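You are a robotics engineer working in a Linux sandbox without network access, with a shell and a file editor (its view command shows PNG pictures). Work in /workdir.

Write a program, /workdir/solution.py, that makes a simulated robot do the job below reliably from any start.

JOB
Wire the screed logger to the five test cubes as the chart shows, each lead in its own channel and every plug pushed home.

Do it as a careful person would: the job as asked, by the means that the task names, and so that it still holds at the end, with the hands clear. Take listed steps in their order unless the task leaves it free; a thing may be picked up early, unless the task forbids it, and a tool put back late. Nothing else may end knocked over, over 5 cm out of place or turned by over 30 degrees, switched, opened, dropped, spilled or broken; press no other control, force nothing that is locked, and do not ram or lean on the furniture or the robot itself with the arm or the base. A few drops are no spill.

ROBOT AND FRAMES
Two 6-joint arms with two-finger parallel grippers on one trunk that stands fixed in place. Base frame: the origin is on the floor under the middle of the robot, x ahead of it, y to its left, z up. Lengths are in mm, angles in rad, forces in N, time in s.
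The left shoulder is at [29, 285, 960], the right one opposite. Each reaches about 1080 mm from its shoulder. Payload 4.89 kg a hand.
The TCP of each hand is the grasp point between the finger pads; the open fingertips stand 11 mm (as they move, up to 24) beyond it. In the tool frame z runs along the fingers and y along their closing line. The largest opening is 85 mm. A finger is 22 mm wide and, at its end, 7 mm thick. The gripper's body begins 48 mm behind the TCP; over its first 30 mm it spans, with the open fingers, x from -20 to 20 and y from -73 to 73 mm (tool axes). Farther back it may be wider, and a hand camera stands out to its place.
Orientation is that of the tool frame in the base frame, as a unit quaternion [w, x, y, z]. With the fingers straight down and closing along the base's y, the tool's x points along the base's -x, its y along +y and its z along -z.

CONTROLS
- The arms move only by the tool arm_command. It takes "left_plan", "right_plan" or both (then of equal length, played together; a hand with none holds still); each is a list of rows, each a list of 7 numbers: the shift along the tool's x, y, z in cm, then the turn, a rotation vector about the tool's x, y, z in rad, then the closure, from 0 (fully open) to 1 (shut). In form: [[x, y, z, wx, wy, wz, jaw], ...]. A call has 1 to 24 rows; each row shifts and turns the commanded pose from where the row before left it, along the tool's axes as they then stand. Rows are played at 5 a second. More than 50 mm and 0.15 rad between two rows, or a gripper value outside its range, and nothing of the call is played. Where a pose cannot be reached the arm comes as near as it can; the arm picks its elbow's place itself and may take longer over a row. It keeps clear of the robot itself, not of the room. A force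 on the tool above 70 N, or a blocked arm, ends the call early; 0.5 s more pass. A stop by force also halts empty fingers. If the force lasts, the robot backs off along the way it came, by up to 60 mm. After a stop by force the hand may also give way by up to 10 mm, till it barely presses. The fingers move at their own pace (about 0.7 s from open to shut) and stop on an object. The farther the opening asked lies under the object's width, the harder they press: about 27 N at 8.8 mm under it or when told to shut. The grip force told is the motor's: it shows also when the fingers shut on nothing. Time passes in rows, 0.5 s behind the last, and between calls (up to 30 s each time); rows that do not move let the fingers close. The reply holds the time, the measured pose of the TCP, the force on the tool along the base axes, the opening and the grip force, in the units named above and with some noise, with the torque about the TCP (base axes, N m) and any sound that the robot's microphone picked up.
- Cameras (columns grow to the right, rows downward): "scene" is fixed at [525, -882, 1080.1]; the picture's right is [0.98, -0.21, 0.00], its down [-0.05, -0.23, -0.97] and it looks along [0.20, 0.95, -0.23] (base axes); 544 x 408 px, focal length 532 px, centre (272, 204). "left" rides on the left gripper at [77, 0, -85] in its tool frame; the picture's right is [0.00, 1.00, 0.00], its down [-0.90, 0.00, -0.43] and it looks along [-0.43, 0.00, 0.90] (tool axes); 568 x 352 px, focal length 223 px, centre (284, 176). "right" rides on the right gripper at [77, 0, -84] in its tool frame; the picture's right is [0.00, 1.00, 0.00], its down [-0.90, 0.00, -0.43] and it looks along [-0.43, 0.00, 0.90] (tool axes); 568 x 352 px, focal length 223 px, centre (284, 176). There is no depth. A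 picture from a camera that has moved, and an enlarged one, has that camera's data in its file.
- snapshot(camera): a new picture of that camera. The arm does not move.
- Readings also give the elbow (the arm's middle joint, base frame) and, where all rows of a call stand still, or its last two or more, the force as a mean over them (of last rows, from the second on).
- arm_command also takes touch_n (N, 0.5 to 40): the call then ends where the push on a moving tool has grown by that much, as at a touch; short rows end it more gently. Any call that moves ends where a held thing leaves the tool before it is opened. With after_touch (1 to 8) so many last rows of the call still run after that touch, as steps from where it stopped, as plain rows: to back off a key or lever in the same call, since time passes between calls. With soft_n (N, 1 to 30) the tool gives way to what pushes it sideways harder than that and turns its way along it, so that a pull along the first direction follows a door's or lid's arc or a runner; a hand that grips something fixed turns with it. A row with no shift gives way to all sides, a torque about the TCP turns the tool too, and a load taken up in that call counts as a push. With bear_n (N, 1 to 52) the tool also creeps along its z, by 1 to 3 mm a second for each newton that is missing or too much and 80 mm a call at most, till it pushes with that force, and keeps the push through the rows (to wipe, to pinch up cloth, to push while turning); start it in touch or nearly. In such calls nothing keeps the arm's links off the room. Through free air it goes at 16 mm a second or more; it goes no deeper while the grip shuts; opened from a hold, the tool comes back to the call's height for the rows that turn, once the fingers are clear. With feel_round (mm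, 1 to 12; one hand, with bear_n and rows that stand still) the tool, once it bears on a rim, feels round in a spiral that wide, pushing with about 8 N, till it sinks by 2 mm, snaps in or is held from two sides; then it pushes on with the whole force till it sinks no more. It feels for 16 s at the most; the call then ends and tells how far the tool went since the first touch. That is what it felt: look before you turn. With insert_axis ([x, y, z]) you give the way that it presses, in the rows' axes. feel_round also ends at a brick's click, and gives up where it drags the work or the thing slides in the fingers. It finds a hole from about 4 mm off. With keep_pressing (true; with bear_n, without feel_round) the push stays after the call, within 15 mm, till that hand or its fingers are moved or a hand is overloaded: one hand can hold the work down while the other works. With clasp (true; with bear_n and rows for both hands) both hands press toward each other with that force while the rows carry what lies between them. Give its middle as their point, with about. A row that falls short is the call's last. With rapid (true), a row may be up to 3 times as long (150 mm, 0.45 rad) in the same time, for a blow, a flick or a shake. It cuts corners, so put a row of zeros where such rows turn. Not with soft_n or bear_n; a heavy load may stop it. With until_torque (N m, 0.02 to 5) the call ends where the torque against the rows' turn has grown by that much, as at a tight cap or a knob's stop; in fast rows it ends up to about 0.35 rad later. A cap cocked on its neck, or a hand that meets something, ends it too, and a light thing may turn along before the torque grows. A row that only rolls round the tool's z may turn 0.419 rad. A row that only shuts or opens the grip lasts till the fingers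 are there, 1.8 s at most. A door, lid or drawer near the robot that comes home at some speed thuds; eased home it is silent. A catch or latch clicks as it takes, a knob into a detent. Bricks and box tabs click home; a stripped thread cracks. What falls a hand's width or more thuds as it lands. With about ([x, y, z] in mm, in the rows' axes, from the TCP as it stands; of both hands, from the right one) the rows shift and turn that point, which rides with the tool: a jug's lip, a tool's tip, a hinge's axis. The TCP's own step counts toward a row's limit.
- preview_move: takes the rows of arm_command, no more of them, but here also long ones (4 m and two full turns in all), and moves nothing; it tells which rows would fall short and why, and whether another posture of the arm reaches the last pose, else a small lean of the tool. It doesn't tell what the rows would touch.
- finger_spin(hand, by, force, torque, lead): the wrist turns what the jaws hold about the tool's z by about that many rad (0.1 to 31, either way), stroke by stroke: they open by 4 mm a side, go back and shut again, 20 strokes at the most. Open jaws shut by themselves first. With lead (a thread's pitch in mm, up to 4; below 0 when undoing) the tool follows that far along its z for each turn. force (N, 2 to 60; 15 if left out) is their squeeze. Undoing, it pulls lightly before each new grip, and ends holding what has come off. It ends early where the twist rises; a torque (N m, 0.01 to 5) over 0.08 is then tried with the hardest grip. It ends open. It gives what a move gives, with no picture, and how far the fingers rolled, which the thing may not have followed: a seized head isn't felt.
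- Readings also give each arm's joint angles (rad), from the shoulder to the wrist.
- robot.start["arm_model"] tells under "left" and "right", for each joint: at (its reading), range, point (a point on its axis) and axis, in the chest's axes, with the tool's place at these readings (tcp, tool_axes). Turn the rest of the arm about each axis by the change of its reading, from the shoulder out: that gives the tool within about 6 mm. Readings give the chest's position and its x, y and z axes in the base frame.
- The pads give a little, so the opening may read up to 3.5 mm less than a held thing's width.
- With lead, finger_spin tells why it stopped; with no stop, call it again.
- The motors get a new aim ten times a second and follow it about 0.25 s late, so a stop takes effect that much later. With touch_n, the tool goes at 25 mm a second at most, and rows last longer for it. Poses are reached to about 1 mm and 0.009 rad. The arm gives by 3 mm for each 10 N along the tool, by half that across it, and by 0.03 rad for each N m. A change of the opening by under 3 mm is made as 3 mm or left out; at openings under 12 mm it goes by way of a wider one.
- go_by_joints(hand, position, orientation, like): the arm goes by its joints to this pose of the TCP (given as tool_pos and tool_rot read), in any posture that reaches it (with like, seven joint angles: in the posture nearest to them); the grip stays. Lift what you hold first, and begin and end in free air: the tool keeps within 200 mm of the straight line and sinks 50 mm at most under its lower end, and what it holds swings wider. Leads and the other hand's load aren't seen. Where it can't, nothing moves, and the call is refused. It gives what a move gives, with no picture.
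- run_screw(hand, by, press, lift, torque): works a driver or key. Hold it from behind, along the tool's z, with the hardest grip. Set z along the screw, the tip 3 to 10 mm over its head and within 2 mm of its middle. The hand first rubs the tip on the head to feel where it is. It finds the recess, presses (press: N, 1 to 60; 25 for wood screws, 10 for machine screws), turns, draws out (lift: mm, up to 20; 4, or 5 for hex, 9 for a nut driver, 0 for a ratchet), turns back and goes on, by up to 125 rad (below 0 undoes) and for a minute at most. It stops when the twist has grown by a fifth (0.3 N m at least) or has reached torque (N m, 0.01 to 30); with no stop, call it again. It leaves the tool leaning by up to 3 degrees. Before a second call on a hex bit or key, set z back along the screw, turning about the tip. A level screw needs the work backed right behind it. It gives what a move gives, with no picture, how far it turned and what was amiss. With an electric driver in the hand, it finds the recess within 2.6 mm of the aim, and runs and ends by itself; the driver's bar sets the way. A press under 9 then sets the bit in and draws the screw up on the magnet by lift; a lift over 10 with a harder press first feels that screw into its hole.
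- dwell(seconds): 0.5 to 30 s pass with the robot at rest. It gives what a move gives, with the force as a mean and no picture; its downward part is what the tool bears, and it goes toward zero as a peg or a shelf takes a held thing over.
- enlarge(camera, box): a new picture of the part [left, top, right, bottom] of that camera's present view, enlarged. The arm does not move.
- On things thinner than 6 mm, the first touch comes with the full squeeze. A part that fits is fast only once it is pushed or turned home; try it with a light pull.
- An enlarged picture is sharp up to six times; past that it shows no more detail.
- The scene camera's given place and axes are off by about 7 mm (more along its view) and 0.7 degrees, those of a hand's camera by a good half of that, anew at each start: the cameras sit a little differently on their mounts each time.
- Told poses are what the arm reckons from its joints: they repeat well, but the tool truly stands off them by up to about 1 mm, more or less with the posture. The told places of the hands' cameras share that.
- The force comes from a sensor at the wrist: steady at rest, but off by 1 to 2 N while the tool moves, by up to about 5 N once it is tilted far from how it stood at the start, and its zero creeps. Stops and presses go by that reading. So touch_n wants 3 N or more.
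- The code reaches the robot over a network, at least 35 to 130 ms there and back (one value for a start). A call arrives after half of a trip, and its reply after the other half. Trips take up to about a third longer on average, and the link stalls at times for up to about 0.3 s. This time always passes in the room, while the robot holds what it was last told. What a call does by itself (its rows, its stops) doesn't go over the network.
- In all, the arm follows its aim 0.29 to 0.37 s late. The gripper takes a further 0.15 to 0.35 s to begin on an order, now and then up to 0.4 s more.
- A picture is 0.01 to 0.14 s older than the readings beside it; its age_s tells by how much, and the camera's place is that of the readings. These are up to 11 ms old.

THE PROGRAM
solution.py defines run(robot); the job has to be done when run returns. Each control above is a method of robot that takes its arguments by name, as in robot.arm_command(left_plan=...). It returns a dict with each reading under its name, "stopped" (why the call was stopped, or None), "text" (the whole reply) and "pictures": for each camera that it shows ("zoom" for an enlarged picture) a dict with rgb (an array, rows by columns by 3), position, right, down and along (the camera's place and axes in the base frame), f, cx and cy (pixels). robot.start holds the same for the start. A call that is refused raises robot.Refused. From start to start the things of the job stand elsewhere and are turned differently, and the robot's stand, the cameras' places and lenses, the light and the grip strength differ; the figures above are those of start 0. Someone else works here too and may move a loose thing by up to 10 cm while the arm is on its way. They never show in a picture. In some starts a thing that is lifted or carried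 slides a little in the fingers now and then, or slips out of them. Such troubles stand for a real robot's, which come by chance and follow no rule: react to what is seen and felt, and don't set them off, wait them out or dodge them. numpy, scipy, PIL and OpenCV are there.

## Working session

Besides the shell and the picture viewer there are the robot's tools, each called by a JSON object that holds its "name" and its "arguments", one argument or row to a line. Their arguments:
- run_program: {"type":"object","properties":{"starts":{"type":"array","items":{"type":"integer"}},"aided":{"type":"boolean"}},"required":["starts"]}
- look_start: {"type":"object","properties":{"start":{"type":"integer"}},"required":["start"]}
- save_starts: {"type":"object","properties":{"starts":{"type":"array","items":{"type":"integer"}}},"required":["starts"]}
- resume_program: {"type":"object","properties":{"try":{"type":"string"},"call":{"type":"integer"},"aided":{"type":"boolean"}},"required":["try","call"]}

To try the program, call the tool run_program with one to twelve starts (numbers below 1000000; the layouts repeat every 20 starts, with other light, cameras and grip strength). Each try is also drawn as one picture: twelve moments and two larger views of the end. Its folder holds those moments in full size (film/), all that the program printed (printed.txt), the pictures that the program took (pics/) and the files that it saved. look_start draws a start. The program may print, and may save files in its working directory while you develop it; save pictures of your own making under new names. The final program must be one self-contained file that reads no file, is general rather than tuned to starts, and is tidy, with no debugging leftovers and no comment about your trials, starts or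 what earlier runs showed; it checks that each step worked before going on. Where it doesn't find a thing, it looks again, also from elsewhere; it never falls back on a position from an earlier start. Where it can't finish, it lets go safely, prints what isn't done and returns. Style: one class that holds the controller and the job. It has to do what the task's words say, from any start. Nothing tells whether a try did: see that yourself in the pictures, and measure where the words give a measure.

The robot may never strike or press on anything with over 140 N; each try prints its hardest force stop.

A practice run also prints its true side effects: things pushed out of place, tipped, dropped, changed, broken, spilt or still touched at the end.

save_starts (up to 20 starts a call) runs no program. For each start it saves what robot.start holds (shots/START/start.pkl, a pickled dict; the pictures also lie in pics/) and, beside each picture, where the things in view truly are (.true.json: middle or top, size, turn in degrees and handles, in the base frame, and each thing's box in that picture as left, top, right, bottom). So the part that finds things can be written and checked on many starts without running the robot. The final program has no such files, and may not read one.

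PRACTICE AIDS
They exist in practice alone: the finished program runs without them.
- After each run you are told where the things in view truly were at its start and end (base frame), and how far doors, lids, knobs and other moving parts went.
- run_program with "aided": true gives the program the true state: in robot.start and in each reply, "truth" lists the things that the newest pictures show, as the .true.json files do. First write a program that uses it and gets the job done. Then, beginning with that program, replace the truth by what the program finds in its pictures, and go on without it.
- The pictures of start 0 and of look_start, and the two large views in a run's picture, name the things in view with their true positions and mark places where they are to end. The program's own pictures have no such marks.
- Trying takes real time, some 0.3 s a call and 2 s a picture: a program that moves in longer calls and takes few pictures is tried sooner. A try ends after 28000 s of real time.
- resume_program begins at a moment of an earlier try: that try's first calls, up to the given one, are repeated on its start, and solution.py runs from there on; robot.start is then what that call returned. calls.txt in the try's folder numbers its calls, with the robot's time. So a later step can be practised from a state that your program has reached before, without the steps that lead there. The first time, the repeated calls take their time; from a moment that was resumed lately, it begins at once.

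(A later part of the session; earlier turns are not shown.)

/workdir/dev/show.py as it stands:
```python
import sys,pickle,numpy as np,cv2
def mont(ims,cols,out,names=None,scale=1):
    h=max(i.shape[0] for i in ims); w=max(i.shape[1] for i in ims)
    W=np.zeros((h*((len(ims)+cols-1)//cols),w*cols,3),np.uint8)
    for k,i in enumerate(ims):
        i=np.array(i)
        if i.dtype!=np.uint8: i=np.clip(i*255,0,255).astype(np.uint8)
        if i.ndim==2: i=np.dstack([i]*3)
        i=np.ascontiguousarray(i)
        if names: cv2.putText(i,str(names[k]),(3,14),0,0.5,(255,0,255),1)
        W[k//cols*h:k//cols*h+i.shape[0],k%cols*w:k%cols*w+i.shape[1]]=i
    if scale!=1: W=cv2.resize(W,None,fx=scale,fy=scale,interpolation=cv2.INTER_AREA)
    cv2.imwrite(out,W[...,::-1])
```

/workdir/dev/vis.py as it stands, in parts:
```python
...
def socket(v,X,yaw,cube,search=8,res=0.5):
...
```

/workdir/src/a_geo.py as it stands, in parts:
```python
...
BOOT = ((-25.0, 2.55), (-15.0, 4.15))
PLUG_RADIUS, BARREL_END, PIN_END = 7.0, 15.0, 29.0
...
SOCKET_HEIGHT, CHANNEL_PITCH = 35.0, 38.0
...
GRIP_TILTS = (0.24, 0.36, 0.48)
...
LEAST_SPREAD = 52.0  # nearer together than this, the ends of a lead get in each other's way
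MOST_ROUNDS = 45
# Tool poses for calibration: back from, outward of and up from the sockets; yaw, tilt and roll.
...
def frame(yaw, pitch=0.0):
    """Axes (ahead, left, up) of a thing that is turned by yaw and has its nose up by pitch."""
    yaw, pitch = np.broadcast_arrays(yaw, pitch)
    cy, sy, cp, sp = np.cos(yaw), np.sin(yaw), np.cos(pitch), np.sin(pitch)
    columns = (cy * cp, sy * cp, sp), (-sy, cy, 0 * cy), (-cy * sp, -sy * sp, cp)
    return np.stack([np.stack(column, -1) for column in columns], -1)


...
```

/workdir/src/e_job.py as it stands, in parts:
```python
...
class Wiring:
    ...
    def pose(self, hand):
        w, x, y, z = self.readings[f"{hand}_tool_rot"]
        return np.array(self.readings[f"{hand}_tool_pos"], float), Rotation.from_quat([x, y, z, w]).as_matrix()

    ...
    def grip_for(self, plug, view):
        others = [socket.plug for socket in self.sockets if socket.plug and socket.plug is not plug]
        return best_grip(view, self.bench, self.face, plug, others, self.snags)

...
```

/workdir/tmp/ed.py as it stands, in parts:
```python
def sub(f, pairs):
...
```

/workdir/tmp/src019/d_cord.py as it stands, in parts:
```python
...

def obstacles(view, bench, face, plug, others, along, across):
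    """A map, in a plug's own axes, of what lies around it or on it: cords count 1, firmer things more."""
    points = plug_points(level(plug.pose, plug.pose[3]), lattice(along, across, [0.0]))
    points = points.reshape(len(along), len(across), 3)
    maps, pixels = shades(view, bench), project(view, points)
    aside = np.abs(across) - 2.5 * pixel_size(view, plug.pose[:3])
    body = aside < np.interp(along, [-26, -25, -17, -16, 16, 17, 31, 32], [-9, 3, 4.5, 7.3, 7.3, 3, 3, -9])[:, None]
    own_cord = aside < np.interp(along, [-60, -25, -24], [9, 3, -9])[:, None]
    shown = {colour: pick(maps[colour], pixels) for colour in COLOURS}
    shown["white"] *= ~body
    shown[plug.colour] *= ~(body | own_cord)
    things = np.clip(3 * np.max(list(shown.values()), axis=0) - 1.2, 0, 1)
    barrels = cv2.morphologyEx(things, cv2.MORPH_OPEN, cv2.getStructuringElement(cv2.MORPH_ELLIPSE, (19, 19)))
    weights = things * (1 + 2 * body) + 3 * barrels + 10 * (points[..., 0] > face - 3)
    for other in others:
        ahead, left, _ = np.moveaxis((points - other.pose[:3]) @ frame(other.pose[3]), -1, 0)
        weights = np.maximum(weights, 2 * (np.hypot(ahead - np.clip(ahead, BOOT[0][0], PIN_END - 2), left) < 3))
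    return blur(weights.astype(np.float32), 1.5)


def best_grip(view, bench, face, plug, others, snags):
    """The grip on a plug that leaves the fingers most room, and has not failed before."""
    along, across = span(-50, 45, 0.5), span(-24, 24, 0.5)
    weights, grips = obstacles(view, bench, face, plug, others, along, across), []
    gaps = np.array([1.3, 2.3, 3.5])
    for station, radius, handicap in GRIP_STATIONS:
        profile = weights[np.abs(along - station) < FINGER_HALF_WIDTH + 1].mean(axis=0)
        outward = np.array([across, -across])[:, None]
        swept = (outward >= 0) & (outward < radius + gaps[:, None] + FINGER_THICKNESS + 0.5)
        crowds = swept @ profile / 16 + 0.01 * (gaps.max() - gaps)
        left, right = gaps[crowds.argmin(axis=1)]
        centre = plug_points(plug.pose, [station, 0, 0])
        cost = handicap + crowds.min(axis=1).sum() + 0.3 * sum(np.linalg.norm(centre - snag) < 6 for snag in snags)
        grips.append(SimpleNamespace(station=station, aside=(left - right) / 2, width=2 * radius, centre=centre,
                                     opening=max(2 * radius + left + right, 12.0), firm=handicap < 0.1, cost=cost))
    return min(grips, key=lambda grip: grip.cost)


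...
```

```bash
cd /workdir && cat dev/build.sh dev/wrap.py dev/t13.py dev/t22.py
```

```text
#!/bin/bash
# build.sh [final|quiet|verbose] [RUN CALL [yank]]
cd /workdir
python - "$@" <<'P'
import sys,glob,re,json
parts=[open(f).read().strip('\n') for f in sorted(glob.glob('src/[a-z]_*.py'))]
s='\n\n\n'.join(parts)+'\n'; state=None
if len(sys.argv)>2:
    log=open(f'runs/{sys.argv[2]}/log.txt').read(); n=int(sys.argv[3])
    nums=lambda t:[float(x) for x in re.findall(r'-?\d+\.?\d*',t)]
    m=list(re.finditer(r'cal face (\S+) bench (\S+) y0 (\S+)',log))[-1]
    state=dict(face=float(m[1]),bench=float(m[2]),y0=float(m[3]),cubes=[nums(x) for x in re.findall(r'\] cube (\[.*?\])',log[m.end():])][:5],
      errors={h:json.loads(re.findall(rf'look \d+ {h} (\[.*\])',log)[-1]) for h in('left','right')},
      state=[st for c,st in re.findall(r'\[(\d+) t\d+\] state (\w+)',log) if int(c)<=n][-1],yank=int(sys.argv[4]) if len(sys.argv)>4 else 0)
    print(state)
if sys.argv[1]!='final': s+=f"\nVERBOSE = {sys.argv[1]=='verbose'}\nSTATE = {state!r}\n"+open('dev/wrap.py').read()
compile(s,'solution.py','exec'); open('solution.py','w').write(s); print(len(s.splitlines()),'lines')
P


# ================================================================ development only
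import pickle, time, traceback
np.set_printoptions(precision=1, suppress=True, linewidth=200)
_fit_plug, _match_socket = fit_plug, match_socket
LAST = {}


def fit_plug(views, *a, **k):
    r = _fit_plug(views, *a, **k)
    LAST.setdefault('fits', []).append((views, r))
    return r


def match_socket(view, guess, yaw, kind, *a, **k):
    r = _match_socket(view, guess, yaw, kind, *a, **k)
    LAST[kind] = (view, r)
    return r


class Dev(Wiring):
    n = 0
    verbose = VERBOSE

    def __init__(self, robot):
        self.lines = open('log.txt', 'w'); self.truth = None; self.calls = 0; self.events = []
        for h in SIDE:
            if h not in robot.start.get('pictures', {}):
                robot.start.setdefault('pictures', {})[h] = robot.snapshot(camera=h)['pictures'][h]
        super().__init__(robot)

    def log(self, *a, show=False):
        t = f"[{self.calls} t{self.readings['t']:.0f}] " + ' '.join(f'{x:.2f}' if isinstance(x, float) else str(x) for x in a)
        self.lines.write(t + '\n'); self.lines.flush()
        if show or self.verbose: print(t)

    def save(self, name, view, poses=(), points=(), file=None):
        im = np.clip(view.rgb, 0, 255).astype(np.uint8).copy()
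        for pose in poses:
            pts = plug_outline(view, pose)[0][::3]
            for u in project(view, plug_points(pose, np.r_[pts, [[PIN_END, 0, 0]]])):
                cv2.circle(im, (int(u[0] * 8), int(u[1] * 8)), 6, (255, 0, 255), -1, cv2.LINE_AA, 3)
        for p in points:
            u = project(view, p); cv2.circle(im, (int(u[0] * 8), int(u[1] * 8)), 14, (0, 255, 255), -1, cv2.LINE_AA, 3)
        self.n += 1
        cv2.imwrite(file or f'd{self.calls:04d}_{self.n % 10}{name}.jpg', im[::-1, ::-1, ::-1])

    def view_of(self, hand, picture):
        v = super().view_of(hand, picture); self.lastview = v; return v

    def look(self, hand, *a, **k):
        v = super().look(hand, *a, **k); self.calls += 1
        self.lines.write(f'   look {self.calls} {hand} {self.camera_errors[hand].round(4).tolist()}\n')
        return v

    def reaches(self, *a):
        self.calls += 1; return super().reaches(*a)

    def play(self, hand, rows, **k):
        self.calls += (len(rows) + 23) // 24
        try:
            return super().play(hand, rows, **k)
        finally:
            r = self.readings
            extra = [l for l in r['text'].splitlines() if not l.startswith(('left', 'right', 'chest', 't:', 'stopped', 'truth'))]
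            self.lines.write(f"   {self.calls} t{r['t']} {hand} n={len(rows)} {k} pos {r[hand+'_tool_pos']} F {r[hand+'_ft_force']} op {r[hand+'_opening']} {(r['stopped'] or '')[:60]} {' | '.join(extra)[:300]}\n")

    def true_plug(self, colour, near):
        T = [t for t in self.readings.get('truth') or [] if t['name'] == colour + ' plug']
        if not T: return None
        t = min(T, key=lambda t: np.linalg.norm(np.array(t['centre']) - near[:3]))
        a = np.radians(t['yaw'] + 90)
        return np.r_[np.array(t['centre']) - 2 * frame(a)[:, 0], np.degrees(wrap(a)), t.get('tilt', 90)]

    def calibrate(self):
        super().calibrate()
        self.log('cal face', self.face, 'bench', self.bench, 'y0', self.channels[2].place[1])

    def inspect_cube(self, cube):
        try: super().inspect_cube(cube)
        except RuntimeError: self.save('cube', self.lastview); raise
        self.log('cube', cube.place, 'yaw', float(np.degrees(cube.yaw)), 'dx', float(cube.place[0] - self.face))

    def learn_chart(self):
        try: super().learn_chart()
        finally: self.save('chart', self.lastview)
        got = ''.join(s.colour[0] for s in self.cubes + self.channels)
        self.log('chart', got, show=got != 'rygwbrybgw')

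    def check_socket(self, socket, views):
        LAST['fits'] = []
        r = super().check_socket(socket, views)
        v, (pose, met) = max(LAST['fits'], key=lambda f: f[1][1])
        like = plug_likeness(v[0], self.bench, socket.colour, pose[None])[0]
        self.lines.write(f'      socket {socket.colour} {r} met {met:.2f} like {like:.2f} gap {socket.place[0]-15-pose[0]:.1f}\n')
        if socket.state != r or v[0].f > 600: self.log('SOCKET', 'near' if v[0].f > 600 else 'far', socket.colour, socket.state, '->', r, met, float(like), float(socket.place[0]-15-pose[0])); self.save('sock', v[0], [pose]); self.events.append('sock' + r[0])
        return r

    def look_over_bench(self, attempt):
        super().look_over_bench(attempt); self.top_call = self.calls
        for side, v in zip('LR', self.views): cv2.imwrite(f'd{self.top_call:04d}_{side}top.jpg', np.clip(v.rgb, 0, 255).astype(np.uint8)[::-1, ::-1, ::-1])

    def find_loose_plugs(self):
        super().find_loose_plugs()
        P = [s.plug for s in self.sockets if s.plug]
        for side, v in zip('LR', self.views): self.save('', v, [p.pose for p in P], file=f'd{self.top_call:04d}_{side}top.jpg')
        self.log('state', ''.join(s.state[0] for s in self.sockets), ' '.join(f'{p.colour[0]}{p.score:.2f}/{self.grip_for(p, self.view_over(p.pose)).cost:.2f}/{np.degrees(p.pose[3]):.0f}' for p in P))
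        if len(P) != sum(s.state == 'empty' for s in self.sockets): self.log('MISSING plugs', len(P)); self.events.append('missing')

    def choose_hand(self, start, goal, *a):
        r = super().choose_hand(start, goal, *a); self.log('hand', *r, start[:3], float(np.degrees(start[3])), '->', goal[:3]); return r

    def measure_plug(self, hand, plug, tilt):
        LAST['fits'] = []; g = None
        try:
            g = super().measure_plug(hand, plug, tilt); return g
        finally:
            if LAST['fits']:
                views, (pose, met) = max(LAST['fits'][1:] or LAST['fits'], key=lambda f: f[1][1])
                pts = [] if g is None else plug_points(pose, [[g.station + a, g.aside + s * (g.opening / 2 + b), 0] for a in (-11, 0, 11) for s in (1, -1) for b in (0, 7)])
                for v in views: self.save('near', v, [pose], pts)
                self.log('plug', plug.colour, pose[:3], np.degrees(pose[3:5]), float(pose[5]), 'met', met, 'clutter', float(g.cost) if g else -1.0, 'grip', g and (g.station, round(float(g.aside), 1), round(float(g.opening), 1)), 'true', self.true_plug(plug.colour, pose))
                if g and not g.firm: self.events.append(f'@{g.station}')
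            else: self.save('near', self.lastview)

    def take_hold(self, hand, pose, tilt, grip):
        try: return super().take_hold(hand, pose, tilt, grip)
        finally:
            place, axes = grip_pose(pose, tilt, 0, grip)
            self.log('grip miss(tool)', (self.pose(hand)[0] - place) @ axes, 'op', self.readings[hand + '_opening'], 'force', self.readings[hand + '_grip_force'])

    def inspect_logger(self, m):
        try: super().inspect_logger(m)
        finally: self.save('logger', self.lastview, points=[c.place for c in self.channels])
        self.log('logger', m.place, 'yaw', float(np.degrees(m.yaw)), 'dx', float(m.place[0] - self.face))

    def best_spot(self, s, cord=None):
        r = super().best_spot(s, cord); self.log('spot', self.name(s), r[0][:2], float(r[1])); return r

    def sight_held(self, colour, other):
        LAST['fits'] = []; before = self.held.offset.copy(), self.held.axis.copy()
        try: return super().sight_held(colour, other)
        finally:
            if LAST['fits']:
                views, (pose, met) = max(LAST['fits'], key=lambda f: f[1][1])
                self.save('held', views[0], [pose])
                self.log('held', self.held.offset, 'd', self.held.offset - before[0], 'ang', np.degrees(pose[3:5]), float(pose[5]), 'met', met, len(LAST['fits']), 'true-est', None if self.true_plug(colour, pose) is None else self.true_plug(colour, pose) - np.r_[pose[:3], 0, 0])

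    def find_hole(self, socket):
        LAST.pop('rim', None)
        try:
            r = super().find_hole(socket); self.log('hole by', r - self.held_pose()[:3], 'vs survey', LAST['rim'][1][0] - socket.place, 'score', LAST['rim'][1][1]); return r
        finally:
            if 'rim' in LAST: self.save('rim', LAST['rim'][0], points=[LAST['rim'][1][0]])

    def push_home(self, socket, way):
        super().push_home(socket, way); self.log('inserted', socket.colour, self.sounds or 'NO SNAP')
        if 'snap' not in self.sounds: self.events.append('NOSNAP-FAST')

    def name(self, s):
        return s.colour[0] + ('L' if s.place[1] > s.partner.place[1] else 'R')

    def act(self, text):
        self.events.append(text); self.log('ACT', text)

    def move_plug(self, s, spot):
        self.act(('' if spot is None else '>') + self.name(s)); super().move_plug(s, spot)

    def push_again(self, s):
        self.act(f'again{self.name(s)}'); super().push_again(s)

    def report(self, text):
        self.log('SETBACK', text)
        self.events.append('!' + ' '.join(text.split()[-3:])[:22] + '!')


def restore(job):
    S = STATE
    job.camera_errors = {h: np.array(e) for h, e in S['errors'].items()}; job.face, job.bench = S['face'], S['bench']
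    names = {c[0]: c for c in COLOURS}
    places = S['cubes'] + [[S['face'], S['y0'] + (2 - i) * 38, S['bench'] + 35] for i in range(5)]
    socks = [SimpleNamespace(kind='cube' if i < 5 else 'channel', place=np.array(p), yaw=0.0, colour=names[c], label=None, partner=None, plug=None,
             state={'h': 'home', 'e': 'empty', 'p': 'proud'}[s], gap=0.0, doubted=False, shifts=0, setbacks=0) for i, (p, c, s) in enumerate(zip(places, 'rygwbrybgw', S['state']))]
    for s in socks: s.partner = [o for o in socks if o.colour == s.colour and o is not s][0]
    job.sockets, job.cubes, job.channels = socks, socks[:5], socks[5:]
    job.log('cal face', job.face, 'bench', job.bench, 'y0', S['y0'])
    for c in job.cubes: job.log('cube', c.place)
    job.get_clear(); job.settle(job.channels[0]); job.get_clear()
    if S.get('yank') == 99:
        for cube in job.cubes:
            hand = job.hand_near(cube.place)
            for offset, margin in (([-170, 0, 170], 48), ([-190, 30, 170], 70), ([-240, -30, 240], 150)):
                job.aim_camera(hand, cube.place + offset, hand_axes(0.0, 0.38)); job.look(hand, cube.place, margin); job.log('PLUGGED', cube.colour, cube.place, margin)
        job.get_clear(); job.run = lambda: None
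    elif S.get('yank', 0) < 0:
        hand = job.hand_near(job.channels[0].place); job.take_turn(hand); job.set_opening(hand, 12.0)
        p = job.channels[0].place + [25, 0, 130]; job.travel(hand, p, hand_axes(0.0, 0.2))
        job.shift(hand, [0, 0, -100], 3, touch_n=16); job.shift(hand, [0, 0, -4], 2); job.shift(hand, [S['yank'], 0, 0], 2); job.shift(hand, [0, 0, 60], 10); job.set_opening(hand, 85.0); job.get_clear()
    elif S.get('yank'):
        s = job.sockets[S['yank']]; pose = job.seat(s); hand, tilt = job.choose_hand(pose, pose)
        job.openings[hand] = 21.0; job.travel(hand, *grip_pose(pose, tilt, 50)); job.take_hold(hand, pose, tilt, BARREL_GRIP)
        job.shift(hand, [0, 0, 2], 2); job.shift(hand, [-24, 9, 0], 2); job.let_go(hand); job.get_clear()


def run(robot):
    job = Dev(robot); t = time.time()
    if STATE: restore(job)
    job.run()
    job.log('END', ''.join(s.state[0] for s in job.sockets), ' '.join(job.events)[:700], show=True)
# grip planner on saved close-ups: python dev/t13.py run:call ...
exec(open('/workdir/dev/lib.py').read())
ims=[]
for run in sys.argv[1:]:
    run,*calls=run.split(':'); run='/workdir/runs/'+run
    log=open(run+'/log.txt').read()
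    face,bench=map(float,re.findall(r'cal face (\S+) bench (\S+)',log)[-1])
    for m in re.finditer(r'\[(\d+) t\d+\] plug (\w+) (\[.*?\]) (\[.*?\]) \S+ met \S+ clutter (\S+)',log):
        n=int(m[1])
        if calls and str(n) not in calls or not calls and float(m[5])<0.03: continue
        looks=[int(x) for x in re.findall(r'look (\d+) ',log) if int(x)<=n]
        k=looks[-2] if looks[-1]-looks[-2]<=2 else looks[-1]
        v=load_view(run,k); pose=np.r_[nums(m[3]),np.radians(nums(m[4])),1]
        plug=SimpleNamespace(pose=pose,colour=m[2])
        others=[p for c in COLOURS for p in find_plugs(v,bench,c,lambda q:np.linalg.norm(q-pose[:3])>10 and q[0]<face-8) if p.score>.6 and np.linalg.norm(p.pose[:3]-pose[:3])>10]
        g=best_grip(v,bench,face,plug,others,[])
        along,across=span(-50,45,.5),span(-24,24,.5)
        w=obstacles(v,bench,face,plug,others,along,across)
        pts=plug_points(level(pose,pose[3]),lattice(along,across,[-2.])).reshape(len(along),len(across),3)
        im=np.clip(pick(v.rgb,project(v,pts)),0,255).astype(np.uint8).copy()
        wi=cv2.applyColorMap(np.clip(w*60,0,255).astype(np.uint8),cv2.COLORMAP_HOT)[...,::-1].copy()
        for I in (im,wi):
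            for sd in (1,-1):
                e=g.aside+sd*g.opening/2
                cv2.rectangle(I,(int((e+24)*2),int((g.station-11+50)*2)),(int((e+sd*7+24)*2),int((g.station+11+50)*2)),(0,255,255),1)
        I=np.hstack([im[::-1,::-1],wi[::-1,::-1]]).copy()
        cv2.putText(I,f'{run[-7:]}:{n} {g.station:.0f} {g.cost:.2f}',(2,12),0,0.42,(255,0,255),1,cv2.LINE_AA); ims.append(I)
c=8
while len(ims)%c: ims.append(ims[0]*0)
cv2.imwrite('/workdir/tmp/m.png',np.vstack([np.hstack(ims[i:i+c]) for i in range(0,len(ims),c)])[...,::-1]); print(len(ims))
exec(open('/workdir/dev/lib.py').read())
import collections
rows=[]
for run in sorted(glob.glob('/workdir/runs/019_*')+glob.glob('/workdir/runs/02[35-9]_*')+glob.glob('/workdir/runs/03*')):
    if run.endswith('023_start209'): continue
    log=open(run+'/log.txt').read()
    m=list(re.finditer(r'cal face (\S+) bench (\S+) y0 (\S+)',log))[-1]; face,bench,y0=map(float,m.groups())
    last=[]
    for c in re.findall(r'\] cube (\[.*?\])',log):
        p=nums(c); last=[l for l in last if abs(l[1]-p[1])>30]+[p]
    ys=sorted([p[1] for p in last],reverse=True)+[y0+(2-i)*38 for i in range(5)]
    for part in re.split(r'(?=\[\d+ t\d+\] state )',log)[1:]:
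        st=re.search(r'state (\w+)',part)[1]
        g=re.search(r'\[(\d+) t\d+\] plug (\w+) (\[.*?\]) (\[.*?\]) \S+ met (\S+) clutter (\S+) grip \((.*?)\)',part)
        if not g: continue
        tilt=float(re.search(r'hand \w+ (\S+)',part)[1])
        station,aside,op=nums(g[7]); pose=level(nums(g[3]),np.radians(nums(g[4])[0]))
        sb=re.search(r'SETBACK Setback: (.*)',part); out='ok' if not sb else ' '.join(sb[1].split()[-3:])[:14]
        fingers=plug_points(pose,lattice(station-28*np.tan(tilt)+span(-11,11,2),aside+np.array([-op/2-7,-op/2-3.5,-op/2,op/2,op/2+3.5,op/2+7]),[0.0]))
        clear=99
        for y,s in zip(ys,st):
            if s!='e':
                dx=face-fingers[:,0]; r=np.interp(dx,[0,30,30.1,40],[7,7,4.2,2.6])
                clear=min(clear,(np.hypot(np.maximum(dx-40,0),fingers[:,1]-y)-r).min())
        rows.append((run[14:],int(g[1]),int(station),float(g[6]),clear,out))
T=collections.defaultdict(collections.Counter)
for r in rows: T[(r[2],'HIT' if r[4]<0 else 'near' if r[4]<10 else 'free')][r[5]]+=1
for k in sorted(T): print(k,dict(T[k]))
print([ (r[0][-3:],r[2],r[3],round(r[4]),r[5]) for r in rows if r[2] in(-4,-8) and (r[5]!='ok' or r[3]>0.12)])
```

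```bash
cd /workdir && python dev/t22.py 2>&1 | cut -c1-1500; cat dev/lib.py; ls runs | tail -15
```

```text
(-34, 'free') {'lead is caught': 4, 'ok': 2}
(-28, 'free') {'ok': 5, 'lead is caught': 2, 'the measured o': 1}
(-20, 'free') {'ok': 1}
(-20, 'near') {'ok': 1}
(-14, 'free') {'ok': 1, 'lead is caught': 1, 'push it aside.': 1}
(-14, 'near') {'lead is caught': 1}
(-8, 'free') {'ok': 7}
(-4, 'free') {'ok': 367, 'push it aside.': 3, 'lead is caught': 1, 'the way down.': 1}
(-4, 'near') {'ok': 2, 'the way down.': 2, 'the plug alone': 1}
(4, 'HIT') {'the way down.': 3}
(4, 'free') {'the plug alone': 1}
(4, 'near') {'the way down.': 1}
(12, 'HIT') {'the way down.': 4}
(12, 'free') {'ok': 9}
(12, 'near') {'the way down.': 2}
(19, 'HIT') {'the way down.': 6}
(19, 'free') {'ok': 2}
(19, 'near') {'the way down.': 2}
(31, 'HIT') {'the way down.': 9}
(31, 'free') {'push it aside.': 2, 'ok': 3}
[('t14', -4, 0.15, 57, 'push it aside.'), ('t17', -4, 0.83, 12, 'lead is caught'), ('t17', -4, 0.21, 46, 'ok'), ('t19', -8, 0.15, 47, 'ok'), ('t19', -4, 0.0, 13, 'the way down.'), ('207', -8, 0.15, 47, 'ok'), ('210', -8, 0.16, 56, 'ok'), ('209', -8, 0.14, 73, 'ok'), ('216', -4, 0.15, 10, 'push it aside.'), ('216', -4, 0.73, 4, 'the way down.'), ('216', -4, 1.15, 2, 'the way down.'), ('216', -4, 0.47, 17, 'ok'), ('217', -8, 0.15, 74, 'ok'), ('219', -4, 0.0, 22, 'push it aside.'), ('219', -4, 1.0, 10, 'ok'), ('239', -4, 0.0, 10, 'the plug alone'), ('239', -8, 0.18, 65, 'ok')]
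import sys,pickle,glob,time
sys.path.insert(0,'/workdir/dev')
from show import mont
exec(''.join(open(f).read() for f in sorted(glob.glob('/workdir/src/[a-d]_*.py'))))
np.set_printoptions(precision=2,suppress=True,linewidth=200)
def mkview(p,hand,err=np.zeros(6)):
    v=SimpleNamespace(hand=hand,rgb=np.asarray(p['rgb'],np.float32),told_place=np.array(p['position']),told_axes=Rotation.from_matrix(np.stack([p['right'],p['down'],p['along']],1)).as_matrix(),f=p['f'],centre=np.array([p['cx'],p['cy']])-.5,shades=None,smooth=None)
    mount(v,err); return v
def draw_plug(v,pose,colour=None,im=None):
    if im is None: im=np.clip(v.rgb,0,255).astype(np.uint8).copy()
    pts,n,b=plug_outline(v,pose)
    for u in project(v,plug_points(pose,np.r_[pts,[[PIN_END,0,0]]])): cv2.circle(im,(int(u[0]*8),int(u[1]*8)),6,(255,0,255),-1,cv2.LINE_AA,3)
    return im
import json,re
from PIL import Image
def load_view(run,n):
    looks=[int(x) for x in re.findall(r'look (\d+) ',open(run+'/log.txt').read())]
    files=sorted((x for x in glob.glob(f'{run}/pics/*.json') if 'true' not in x and '/000_' not in x),key=lambda x:int(x.split('/')[-1].split('_')[0]))
    f=files[looks.index(n)+len(files)-len(looks)]
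    p=json.load(open(f)); p['rgb']=np.array(Image.open(f[:-4]+'png').convert('RGB'))
    m=re.search(rf'look {n} (\w+) (\[.*\])',open(run+'/log.txt').read())
    return mkview(p,m[1],np.array(json.loads(m[2])))
def nums(s): return np.array([float(x) for x in re.findall(r'-?\d+\.?\d*',s)])
023_start210
023_start211
024_start200
025_start209
025_start212
025_start213
025_start214
025_start215
025_start216
025_start217
025_start218
025_start219
025_start229
025_start237
025_start239
```

```bash
cd /workdir && for r in 025_start216 025_start219; do echo == $r; grep -E "state |SETBACK|ACT|\] plug " runs/$r/log.txt | cut -c1-170 | sed -e 's/true None//' | tail -75; done
```

```text
== 025_start216
[559 t1012] plug green [839.1 130.  749.3] [-15.8  -4.9] 1.00 met 0.82 clutter 0.86 grip (4, 0.0, 21.0) 
[560 t1015] SETBACK Setback: the fingers met something on the way down.
[569 t1032] state hhehhhhhhh g0.82/1.58/-15
[569 t1032] ACT gL
[575 t1040] plug green [839.3 128.8 748.7] [-15.4  -3.6] 1.01 met 0.80 clutter 0.94 grip (12, 0.0, 21.0) 
[576 t1043] SETBACK Setback: the fingers met something on the way down.
[585 t1061] state hhehhhhhhh g0.77/1.57/-18
[585 t1061] ACT gL
[591 t1068] plug green [839.4 128.7 748.4] [-15.5  -3. ] 1.01 met 0.79 clutter 1.01 grip (-28, 0.0, 15.4) 
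[599 t1083] SETBACK Setback: the lead is caught.
[612 t1107] state hhehhhhhhh g0.76/1.41/-15
[612 t1107] ACT gL
[618 t1115] plug green [837.8 128.4 748. ] [-15.1  -2.9] 1.01 met 0.67 clutter 1.04 grip (-34, 0.0, 13.0) 
[626 t1130] SETBACK Setback: the lead is caught.
[645 t1163] state hhehhphhhh g0.75/1.69/-15
[645 t1163] ACT againrR
[672 t1213] state hhehhhhhhh g0.74/1.64/-18
[672 t1213] ACT gL
[678 t1220] plug green [839.1 122.8 748.5] [-20.7  -4.3] 1.01 met 0.82 clutter 0.29 grip (12, -1.1, 18.8) 
[680 t1225] SETBACK Setback: the fingers met something on the way down.
[691 t1246] state hhehhhhhhh g0.75/1.91/-18
[691 t1246] ACT gL
[697 t1254] plug green [839.3 124.6 748.7] [-19.1  -4.8] 1.00 met 0.53 clutter 0.48 grip (19, -1.1, 18.8) 
[699 t1258] SETBACK Setback: the fingers met something on the way down.
[710 t1281] state hhehhhhhhh g0.79/1.86/-18
[710 t1281] ACT gL
[716 t1288] plug green [839.6 125.7 748.6] [-18.9  -4.3] 1.01 met 0.80 clutter 0.88 grip (4, -1.1, 18.8) 
[718 t1293] SETBACK Setback: the fingers met something on the way down.
[729 t1315] state hhehhhhhhh g0.70/1.87/-15
[729 t1315] ACT gL
[735 t1323] plug green [839.6 125.6 748.6] [-18.5  -3.5] 1.00 met 0.80 clutter 0.88 grip (31, -1.1, 12.0) 
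[737 t1328] SETBACK Setback: the fingers met something on the way down.
[748 t1349] state hhehhhhhhh g0.74/1.83/-18
[748 t1349] ACT gL
[754 t1356] plug green [839.8 127.1 749.2] [-17.6  -4.7] 0.99 met 0.67 clutter 1.15 grip (-4, 0.0, 21.0) 
[755 t1359] SETBACK Setback: the fingers met something on the way down.
[764 t1378] state hhehhhhhhh g0.67/1.90/-15
[764 t1378] ACT gL
[770 t1385] plug green [839.9 125.3 748.3] [-18.5  -3.4] 1.01 met 0.81 clutter 1.07 grip (19, -1.1, 18.8) 
[772 t1390] SETBACK Setback: the fingers met something on the way down.
[783 t1411] state hhehhhhhhh g0.72/1.82/-18
[783 t1411] ACT gL
[789 t1419] plug green [839.8 125.9 748.6] [-19.   -3.7] 1.01 met 0.80 clutter 1.19 grip (31, -1.1, 12.0) 
[791 t1423] SETBACK Setback: the fingers met something on the way down.
[802 t1444] state hhehhhhhhh g0.67/1.89/-18
[802 t1444] ACT gL
[808 t1452] plug green [840.1 126.6 748.4] [-18.   -4.2] 1.00 met 0.56 clutter 1.27 grip (4, -1.1, 18.8) 
[810 t1456] SETBACK Setback: the fingers met something on the way down.
[821 t1477] state hhehhhhhhh g0.64/1.91/-18
[821 t1477] ACT gL
[827 t1484] plug green [840.  126.6 748.7] [-18.1  -3.6] 1.01 met 0.79 clutter 1.38 grip (-14, 0.0, 21.0) 
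[836 t1503] SETBACK Setback: the lead is caught.
[849 t1530] state hhehhhhhhh g0.76/1.07/-27
[849 t1530] ACT gL
[855 t1537] plug green [823.3 125.3 749.9] [-20.3 -10.1] 1.00 met 0.76 clutter 0.22 grip (19, -0.6, 19.8) 
[857 t1542] SETBACK Setback: the fingers met something on the way down.
[868 t1563] state hhehhhhhhh g0.76/0.46/-30
[868 t1563] ACT gL
[874 t1570] plug green [822.4 124.  750.7] [-22.8 -11.1] 1.00 met 0.59 clutter 0.20 grip (12, -1.1, 18.8) 
[876 t1575] SETBACK Setback: the fingers met something on the way down.
[887 t1596] state hhehhhhhhh g0.71/0.33/-33
[887 t1596] ACT gL
[893 t1604] plug green [821.7 122.7 751.6] [-24.4 -12. ] 1.00 met 0.86 clutter 0.25 grip (31, 0.0, 12.0) 
[895 t1609] SETBACK Setback: the fingers met something on the way down.
[906 t1630] state hhehhhhhhh g0.72/0.66/-33
[906 t1630] ACT gL
[912 t1638] plug green [822.1 122.5 750.9] [-24.5 -11.6] 1.01 met 0.85 clutter 0.49 grip (12, 0.0, 21.0) 
[913 t1641] SETBACK Setback: the fingers met something on the way down.
[922 t1660] state hhehhhhhhh g0.71/0.76/-30
[922 t1660] ACT gL
[928 t1667] plug green [822.2 122.5 750.8] [-24.6 -11.6] 1.00 met 0.78 clutter 0.53 grip (19, 1.1, 18.8) 
[930 t1672] SETBACK Setback: the fingers met something on the way down.
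[941 t1693] state hhehhhhhhh g0.72/0.60/-33
[941 t1693] ACT gL
[947 t1701] plug green [821.9 121.7 751.1] [-25.9 -10.6] 1.00 met 0.87 clutter 0.47 grip (-4, -1.1, 18.8) 
== 025_start219
[214 t351] state eeeheeeehh r0.99/0.00/6 y1.00/0.00/24 g0.96/0.00/-15 b0.99/0.00/-21 r0.97/0.00/12 y0.99/0.00/24 b0.96/0.00/-9
[214 t351] ACT bL
[220 t358] plug blue [ 769.2 -236.2  746.4] [-9.7  1.3] 1.02 met 0.67 clutter 0.00 grip (-4, 0.0, 21.0) 
[251 t423] state eeeheeehhh r0.99/0.00/6 y1.00/0.00/27 g0.96/0.00/-15 b0.98/0.00/-81 r0.97/0.00/12 y1.00/0.00/24
[251 t423] ACT bR
[257 t431] plug blue [ 713.3 -263.2  747.2] [-79.3   1. ] 1.00 met 0.56 clutter 0.00 grip (-4, 0.0, 21.0) 
[287 t488] state eeehheehhh r0.99/0.00/6 y1.00/0.00/27 g0.95/0.00/-15 r0.97/0.00/12 y0.99/0.00/24
[287 t488] ACT gL
[293 t496] plug green [784.9  24.1 747.3] [-14.4   1.1] 1.01 met 0.87 clutter 0.00 grip (-4, 0.0, 21.0) 
[322 t551] state eehhheehhh r0.85/0.22/30 y1.00/0.00/27 r0.56/0.94/60 y0.99/0.00/24
[322 t551] ACT >rR
[328 t559] plug red [707.1  65.1 755.9] [66.7 14.2] 0.88 met 0.24 clutter -1.00 grip None 
[328 t559] SETBACK Setback: the red plug cannot be made out.
[337 t576] state eehhheehhh r0.84/0.21/30 y1.00/0.00/24 r0.51/1.01/57 y0.99/0.00/24
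[337 t576] ACT >rR
[343 t583] plug red [707.8  65.6 747.3] [70.4  8.9] 0.92 met 0.17 clutter 0.82 grip (-34, -1.1, 12.0) 
[364 t628] state eehhheehhh r0.99/0.00/18 y1.00/0.00/24 r0.98/0.13/36 y0.99/0.00/24
[364 t628] ACT rR
[370 t635] plug red [773.1 106.7 748.1] [34.8 -0.5] 1.00 met 0.61 clutter 0.21 grip (19, 0.0, 21.0) 
[371 t638] SETBACK Setback: the fingers met something on the way down.
[380 t655] state eehhheehhh r0.99/0.00/15 y1.00/0.00/24 r0.98/0.17/36 y0.99/0.00/24
[380 t655] ACT yR
[386 t662] plug yellow [782.7 198.9 747.3] [24.9  1.3] 1.01 met 0.91 clutter 0.00 grip (-4, 0.0, 21.0) 
[415 t725] state eehhhehhhh r0.99/0.00/24 y1.00/0.00/69 r0.98/0.16/36
[415 t725] ACT rL
[421 t732] plug red [747.6 126.8 747.4] [23.1  1.3] 1.01 met 0.73 clutter 0.00 grip (-4, 0.0, 21.0) 
[451 t792] state hehhhehhhh y1.00/0.00/69 r0.93/0.17/15
[451 t792] ACT yL
[457 t800] plug yellow [802.  304.6 749.9] [68.6 -6.4] 1.01 met 0.84 clutter 0.00 grip (-4, 0.0, 21.0) 
[463 t810] SETBACK Setback: the fingers came down on something, and have spread to push it aside.
[472 t827] state hehhhehhhh y0.96/0.15/69 r0.93/0.17/15
[472 t827] ACT yL
[478 t834] plug yellow [802.  304.7 749.2] [68.5 -6.1] 1.01 met 0.85 clutter 0.15 grip (-14, 0.0, 21.0) 
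[484 t845] SETBACK Setback: the fingers came down on something, and have spread to push it aside.
[493 t862] state hehhhehhhh y0.96/0.02/66 r0.93/0.18/15
[493 t862] ACT yL
[499 t868] plug yellow [799.3 303.1 748.6] [66.4 -3.9] 1.01 met 0.78 clutter 0.17 grip (-20, 0.0, 21.0) 
[531 t930] state hehhhehhhh y0.97/0.00/24 r0.97/0.23/12
[531 t930] ACT yL
[538 t940] plug yellow [803.8 215.8 747.6] [24.4  1.3] 1.00 met 0.85 clutter 0.00 grip (-4, 0.0, 21.0) 
[566 t992] state hhhhhehhhh r0.97/0.25/9
[566 t992] ACT rR
[572 t999] plug red [780.1 101.7 748.3] [11.5  0.1] 1.00 met 0.70 clutter 0.52 grip (31, 1.1, 12.0) 
[574 t1004] SETBACK Setback: the fingers met something on the way down.
[585 t1023] state hhhhhehhhh r0.98/0.25/9
[585 t1023] ACT rR
[591 t1030] plug red [781.3 100.6 747.7] [9.8 0.8] 1.00 met 0.74 clutter 0.58 grip (-34, 0.0, 13.0) 
[600 t1046] SETBACK Setback: the lead is caught.
[625 t1091] state hhhhhehhhh r0.93/0.19/15
[625 t1091] ACT rR
[632 t1101] plug red [782.9 104.5 748.7] [12.2 -2.7] 1.00 met 0.66 clutter 0.62 grip (19, 1.1, 18.8) 
[634 t1106] SETBACK Setback: the fingers met something on the way down.
[645 t1127] state hhhhhehhhh r0.92/0.19/12
[645 t1127] ACT rR
[651 t1135] plug red [783.2 103.7 748.3] [12.2 -2.4] 1.01 met 0.73 clutter 0.74 grip (12, 1.1, 18.8) 
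[653 t1139] SETBACK Setback: the fingers met something on the way down.
[664 t1158] state hhhhhehhhh r0.88/0.35/9
[664 t1158] ACT rR
[670 t1167] plug red [783.2 103.5 748.2] [11.1 -1.8] 1.01 met 0.74 clutter 0.84 grip (-28, 0.0, 15.4) 
[678 t1182] SETBACK Setback: the lead is caught.
[703 t1223] state hhhhhehhhh r0.97/0.30/12
[703 t1223] ACT rR
[710 t1233] plug red [783.8 103.5 747.9] [ 9.8 -1.6] 0.99 met 0.43 clutter 0.72 grip (31, 1.1, 12.0) 
[712 t1238] SETBACK Setback: the fingers met something on the way down.
[723 t1258] state hhhhhehhhh r0.92/0.44/9
[723 t1258] ACT rR
[729 t1265] plug red [784.1 102.9 747.5] [ 9.5 -1.3] 1.01 met 0.73 clutter 0.92 grip (19, 0.0, 21.0) 
[730 t1268] SETBACK Setback: the fingers met something on the way down.
[739 t1284] state hhhhhehhhh r0.90/0.45/9
[739 t1284] ACT rR
[745 t1291] plug red [784.2 103.3 747.7] [ 8.9 -1.2] 0.99 met 0.48 clutter 1.00 grip (4, 0.0, 21.0) 
[746 t1295] SETBACK Setback: the fingers met something on the way down.
[755 t1311] state hhhhhehhhh r0.86/0.55/9
[755 t1311] ACT rR
[761 t1318] plug red [784.  103.8 747.6] [ 9.4 -1.4] 1.01 met 0.55 clutter 1.00 grip (-4, 0.0, 21.0) 
```

```bash
cd /workdir && for r in 025_start216 025_start219; do echo == $r; grep -E "state |ACT" runs/$r/log.txt | cut -c1-130 | head -30; done; ls runs/025_start216/*top.jpg | head -30; cat dev/tops.py
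```

```text
== 025_start216
[88 t126] state eeeeeeeeee r1.00/0.00/24 y0.99/0.00/-12 g0.99/0.00/-21 w0.97/0.00/24 b0.97/0.00/9 r1.00/0.00/24 y0.99/0.00/-12 b0.
[88 t126] ACT wL
[123 t191] state eeeeeeeeeh r1.00/0.00/24 y0.99/0.00/-12 g0.99/0.00/-24 w0.97/0.00/27 b0.98/0.00/9 r1.00/0.00/24 y1.00/0.00/-12 b0
[123 t191] ACT gR
[159 t260] state eeeeeeeehh r1.00/0.00/30 y0.99/0.00/-12 g1.00/0.00/9 w0.99/0.00/27 b0.98/0.00/9 r0.99/0.00/30 y1.00/0.00/-12 b0.9
[159 t260] ACT rR
[194 t329] state eeeeeheehh r1.00/0.00/45 y0.99/0.00/-12 g0.99/0.91/15 w0.99/0.00/27 b0.99/0.00/9 y0.99/0.00/-12 b0.99/0.06/15
[194 t329] ACT bL
[231 t405] state eeeeehehhh r1.00/0.00/45 y0.99/0.00/-12 g0.99/0.76/18 w0.98/0.00/27 b0.93/0.00/-75 y0.99/0.00/-12
[231 t405] ACT wR
[266 t470] state eeehehehhh r1.00/0.00/45 y0.99/0.00/-12 g0.99/0.70/18 b0.94/0.00/-87 y0.98/0.00/-12
[266 t470] ACT bR
[300 t535] state eeehhhehhh r1.00/0.00/45 y0.99/0.00/-12 g1.00/0.77/15 y0.99/0.00/-12
[300 t535] ACT rL
[335 t602] state heehhhehhh y0.99/0.00/-9 g0.97/0.86/-18 y0.99/0.00/-12
[335 t602] ACT >gL
[357 t641] state heehhhehhh y1.00/0.00/-12 g0.88/0.89/-15 y0.99/0.00/-12
[357 t641] ACT yR
[393 t717] state heehhhhhhh y1.00/0.00/90 g0.88/0.88/-15
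[393 t717] ACT yL
[429 t784] state hhehhhhhhh g0.87/1.09/-15
[429 t784] ACT gL
[456 t833] state hhehhhhhhh g0.91/1.40/-12
[456 t833] ACT gL
[483 t880] state hhehhhhhhh g0.95/1.34/-15
[483 t880] ACT gL
[502 t913] state hhehhhhhhh g0.93/1.66/-18
[502 t913] ACT gL
[518 t942] state hhehhhhhhh g0.90/1.33/-15
[518 t942] ACT gL
== 025_start219
[81 t106] state eeeeeeeeee r0.99/0.00/6 y1.00/0.00/27 g0.96/0.00/-12 w0.98/0.00/24 b0.98/0.00/-24 r0.98/0.00/6 y0.99/0.00/24 b0.98
[81 t106] ACT >bL
[107 t157] state eeeeeeeeee r0.99/0.00/6 y1.00/0.00/30 g0.96/0.00/-15 w0.98/0.00/18 b0.99/0.00/-21 r0.97/0.00/6 y0.99/0.00/24 b0.9
[107 t157] ACT wR
[143 t221] state eeeheeeeee r0.99/0.00/6 y1.00/0.00/30 g0.96/0.00/-15 b0.98/0.00/-21 r0.97/0.00/6 y0.99/0.00/24 b0.97/0.00/-9 g0.9
[143 t221] ACT wL
[179 t287] state eeeheeeeeh r0.99/0.00/6 y1.00/0.00/30 g0.96/0.00/-12 b0.98/0.00/-21 r0.97/0.00/6 y0.99/0.00/24 b0.96/0.00/-9 g0.9
[179 t287] ACT gR
[214 t351] state eeeheeeehh r0.99/0.00/6 y1.00/0.00/24 g0.96/0.00/-15 b0.99/0.00/-21 r0.97/0.00/12 y0.99/0.00/24 b0.96/0.00/-9
[214 t351] ACT bL
[251 t423] state eeeheeehhh r0.99/0.00/6 y1.00/0.00/27 g0.96/0.00/-15 b0.98/0.00/-81 r0.97/0.00/12 y1.00/0.00/24
[251 t423] ACT bR
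[287 t488] state eeehheehhh r0.99/0.00/6 y1.00/0.00/27 g0.95/0.00/-15 r0.97/0.00/12 y0.99/0.00/24
[287 t488] ACT gL
[322 t551] state eehhheehhh r0.85/0.22/30 y1.00/0.00/27 r0.56/0.94/60 y0.99/0.00/24
[322 t551] ACT >rR
[337 t576] state eehhheehhh r0.84/0.21/30 y1.00/0.00/24 r0.51/1.01/57 y0.99/0.00/24
[337 t576] ACT >rR
[364 t628] state eehhheehhh r0.99/0.00/18 y1.00/0.00/24 r0.98/0.13/36 y0.99/0.00/24
[364 t628] ACT rR
[380 t655] state eehhheehhh r0.99/0.00/15 y1.00/0.00/24 r0.98/0.17/36 y0.99/0.00/24
[380 t655] ACT yR
[415 t725] state eehhhehhhh r0.99/0.00/24 y1.00/0.00/69 r0.98/0.16/36
[415 t725] ACT rL
[451 t792] state hehhhehhhh y1.00/0.00/69 r0.93/0.17/15
[451 t792] ACT yL
[472 t827] state hehhhehhhh y0.96/0.15/69 r0.93/0.17/15
[472 t827] ACT yL
[493 t862] state hehhhehhhh y0.96/0.02/66 r0.93/0.18/15
[493 t862] ACT yL
runs/025_start216/d0088_Ltop.jpg
runs/025_start216/d0088_Rtop.jpg
runs/025_start216/d0123_Ltop.jpg
runs/025_start216/d0123_Rtop.jpg
runs/025_start216/d0159_Ltop.jpg
runs/025_start216/d0159_Rtop.jpg
runs/025_start216/d0194_Ltop.jpg
runs/025_start216/d0194_Rtop.jpg
runs/025_start216/d0231_Ltop.jpg
runs/025_start216/d0231_Rtop.jpg
runs/025_start216/d0266_Ltop.jpg
runs/025_start216/d0266_Rtop.jpg
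runs/025_start216/d0300_Ltop.jpg
runs/025_start216/d0300_Rtop.jpg
runs/025_start216/d0335_Ltop.jpg
runs/025_start216/d0335_Rtop.jpg
runs/025_start216/d0357_Ltop.jpg
runs/025_start216/d0357_Rtop.jpg
runs/025_start216/d0393_Ltop.jpg
runs/025_start216/d0393_Rtop.jpg
runs/025_start216/d0429_Ltop.jpg
runs/025_start216/d0429_Rtop.jpg
runs/025_start216/d0456_Ltop.jpg
runs/025_start216/d0456_Rtop.jpg
runs/025_start216/d0483_Ltop.jpg
runs/025_start216/d0483_Rtop.jpg
runs/025_start216/d0502_Ltop.jpg
runs/025_start216/d0502_Rtop.jpg
runs/025_start216/d0518_Ltop.jpg
runs/025_start216/d0518_Rtop.jpg
import sys,glob
from PIL import Image, ImageDraw
run=sys.argv[1]; a=int(sys.argv[2]); b=int(sys.argv[3]); sc=float(sys.argv[4]) if len(sys.argv)>4 else 0.7
fs=sorted(glob.glob(f'/workdir/runs/{run}/d*top.jpg'))
pairs={}
for f in fs: pairs.setdefault(f.split('/')[-1][:5],[]).append(f)
ims=[]
for k,v in list(pairs.items())[a:b]:
    W=Image.new('RGB',(1136,352))
    for i,f in enumerate(v[:2]): W.paste(Image.open(f),(568*i,0))
    W=W.resize((int(1136*sc),int(352*sc)),Image.LANCZOS); ImageDraw.Draw(W).text((3,3),k,fill=(255,0,255)); ims.append(W)
w,h=ims[0].size; cols=2
W=Image.new('RGB',(w*cols,h*((len(ims)+1)//2)))
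for k,i in enumerate(ims): W.paste(i,(k%2*w,k//2*h))
W.save('/workdir/tmp/m.png'); print(len(pairs))
```

```bash
cd /workdir && cp -r src tmp/src025 && cd tmp && python - <<'P'
from ed import sub
sub('../src/d_cord.py',[
('def obstacles(view, bench, face, plug, others, along, across):',
 '''def off_axis(points, pose, end):
    """How far points lie, seen from above, from a plug's axis between its boot and an end."""
    ahead, left, _ = np.moveaxis((points - pose[:3]) @ frame(pose[3]), -1, 0)
    return np.hypot(ahead - np.clip(ahead, BOOT[0][0], end), left)


def obstacles(view, bench, face, plug, others, seats, along, across):'''),
('''        ahead, left, _ = np.moveaxis((points - other.pose[:3]) @ frame(other.pose[3]), -1, 0)
        weights = np.maximum(weights, 2 * (np.hypot(ahead - np.clip(ahead, BOOT[0][0], PIN_END - 2), left) < 3))
''','''        weights = np.maximum(weights, 2 * (off_axis(points, other.pose, PIN_END - 2) < 3))
    raised = points - (SOCKET_HEIGHT - PLUG_RADIUS) * np.tan(GRIP_TILTS[0]) * frame(plug.pose[3])[:, 0]
    for seat in seats:
        weights = weights + 6 * np.clip((16 - off_axis(raised, seat, BARREL_END)) / 8, 0, 1)
'''),
('def best_grip(view, bench, face, plug, others, snags):','def best_grip(view, bench, face, plug, others, seats, snags):'),
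('obstacles(view, bench, face, plug, others, along, across), []','obstacles(view, bench, face, plug, others, seats, along, across), []'),
])
sub('../src/e_job.py',[
('''        return best_grip(view, self.bench, self.face, plug, others, self.snags)''',
'''        seats = [self.seat(socket) for socket in self.sockets if socket.state != "empty"]
        return best_grip(view, self.bench, self.face, plug, others, seats, self.snags)''')])
sub('../src/a_geo.py',[('MOST_ROUNDS = 45','MOST_ROUNDS = 70')])
P
cd .. && dev/build.sh quiet 025_start216 429 && python dev/tops.py 025_start216 6 12 0.7; tail -5 runs/025_start216/calls.txt; sed -n 427,432p runs/025_start216/calls.txt | cut -c1-160
```

```text
{'face': 887.97, 'bench': 739.61, 'y0': 59.68, 'cubes': [[883.7, 355.7, 774.0], [888.8, 358.6, 774.0], [888.0, 273.4, 774.2], [887.6, 195.5, 774.5], [887.7, -76.3, 775.0]], 'errors': {'left': [-1.8568, -2.8454, 5.3208, -0.0042, 0.0062, 0.0029], 'right': [0.5333, -2.6362, -4.028, -0.0003, 0.0064, 0.0014]}, 'state': 'hhehhhhhhh', 'yank': 0}
1565 lines
37
972 1750.9 s arm_command
973 1754.0 s arm_command
974 1755.1 s arm_command
975 1755.2 s enlarge
976 1758.3 s arm_command
427 781.1 s arm_command
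428 781.1 s enlarge
429 784.2 s arm_command
430 785.2 s preview_move
431 789.4 s arm_command
432 791.4 s arm_command
```

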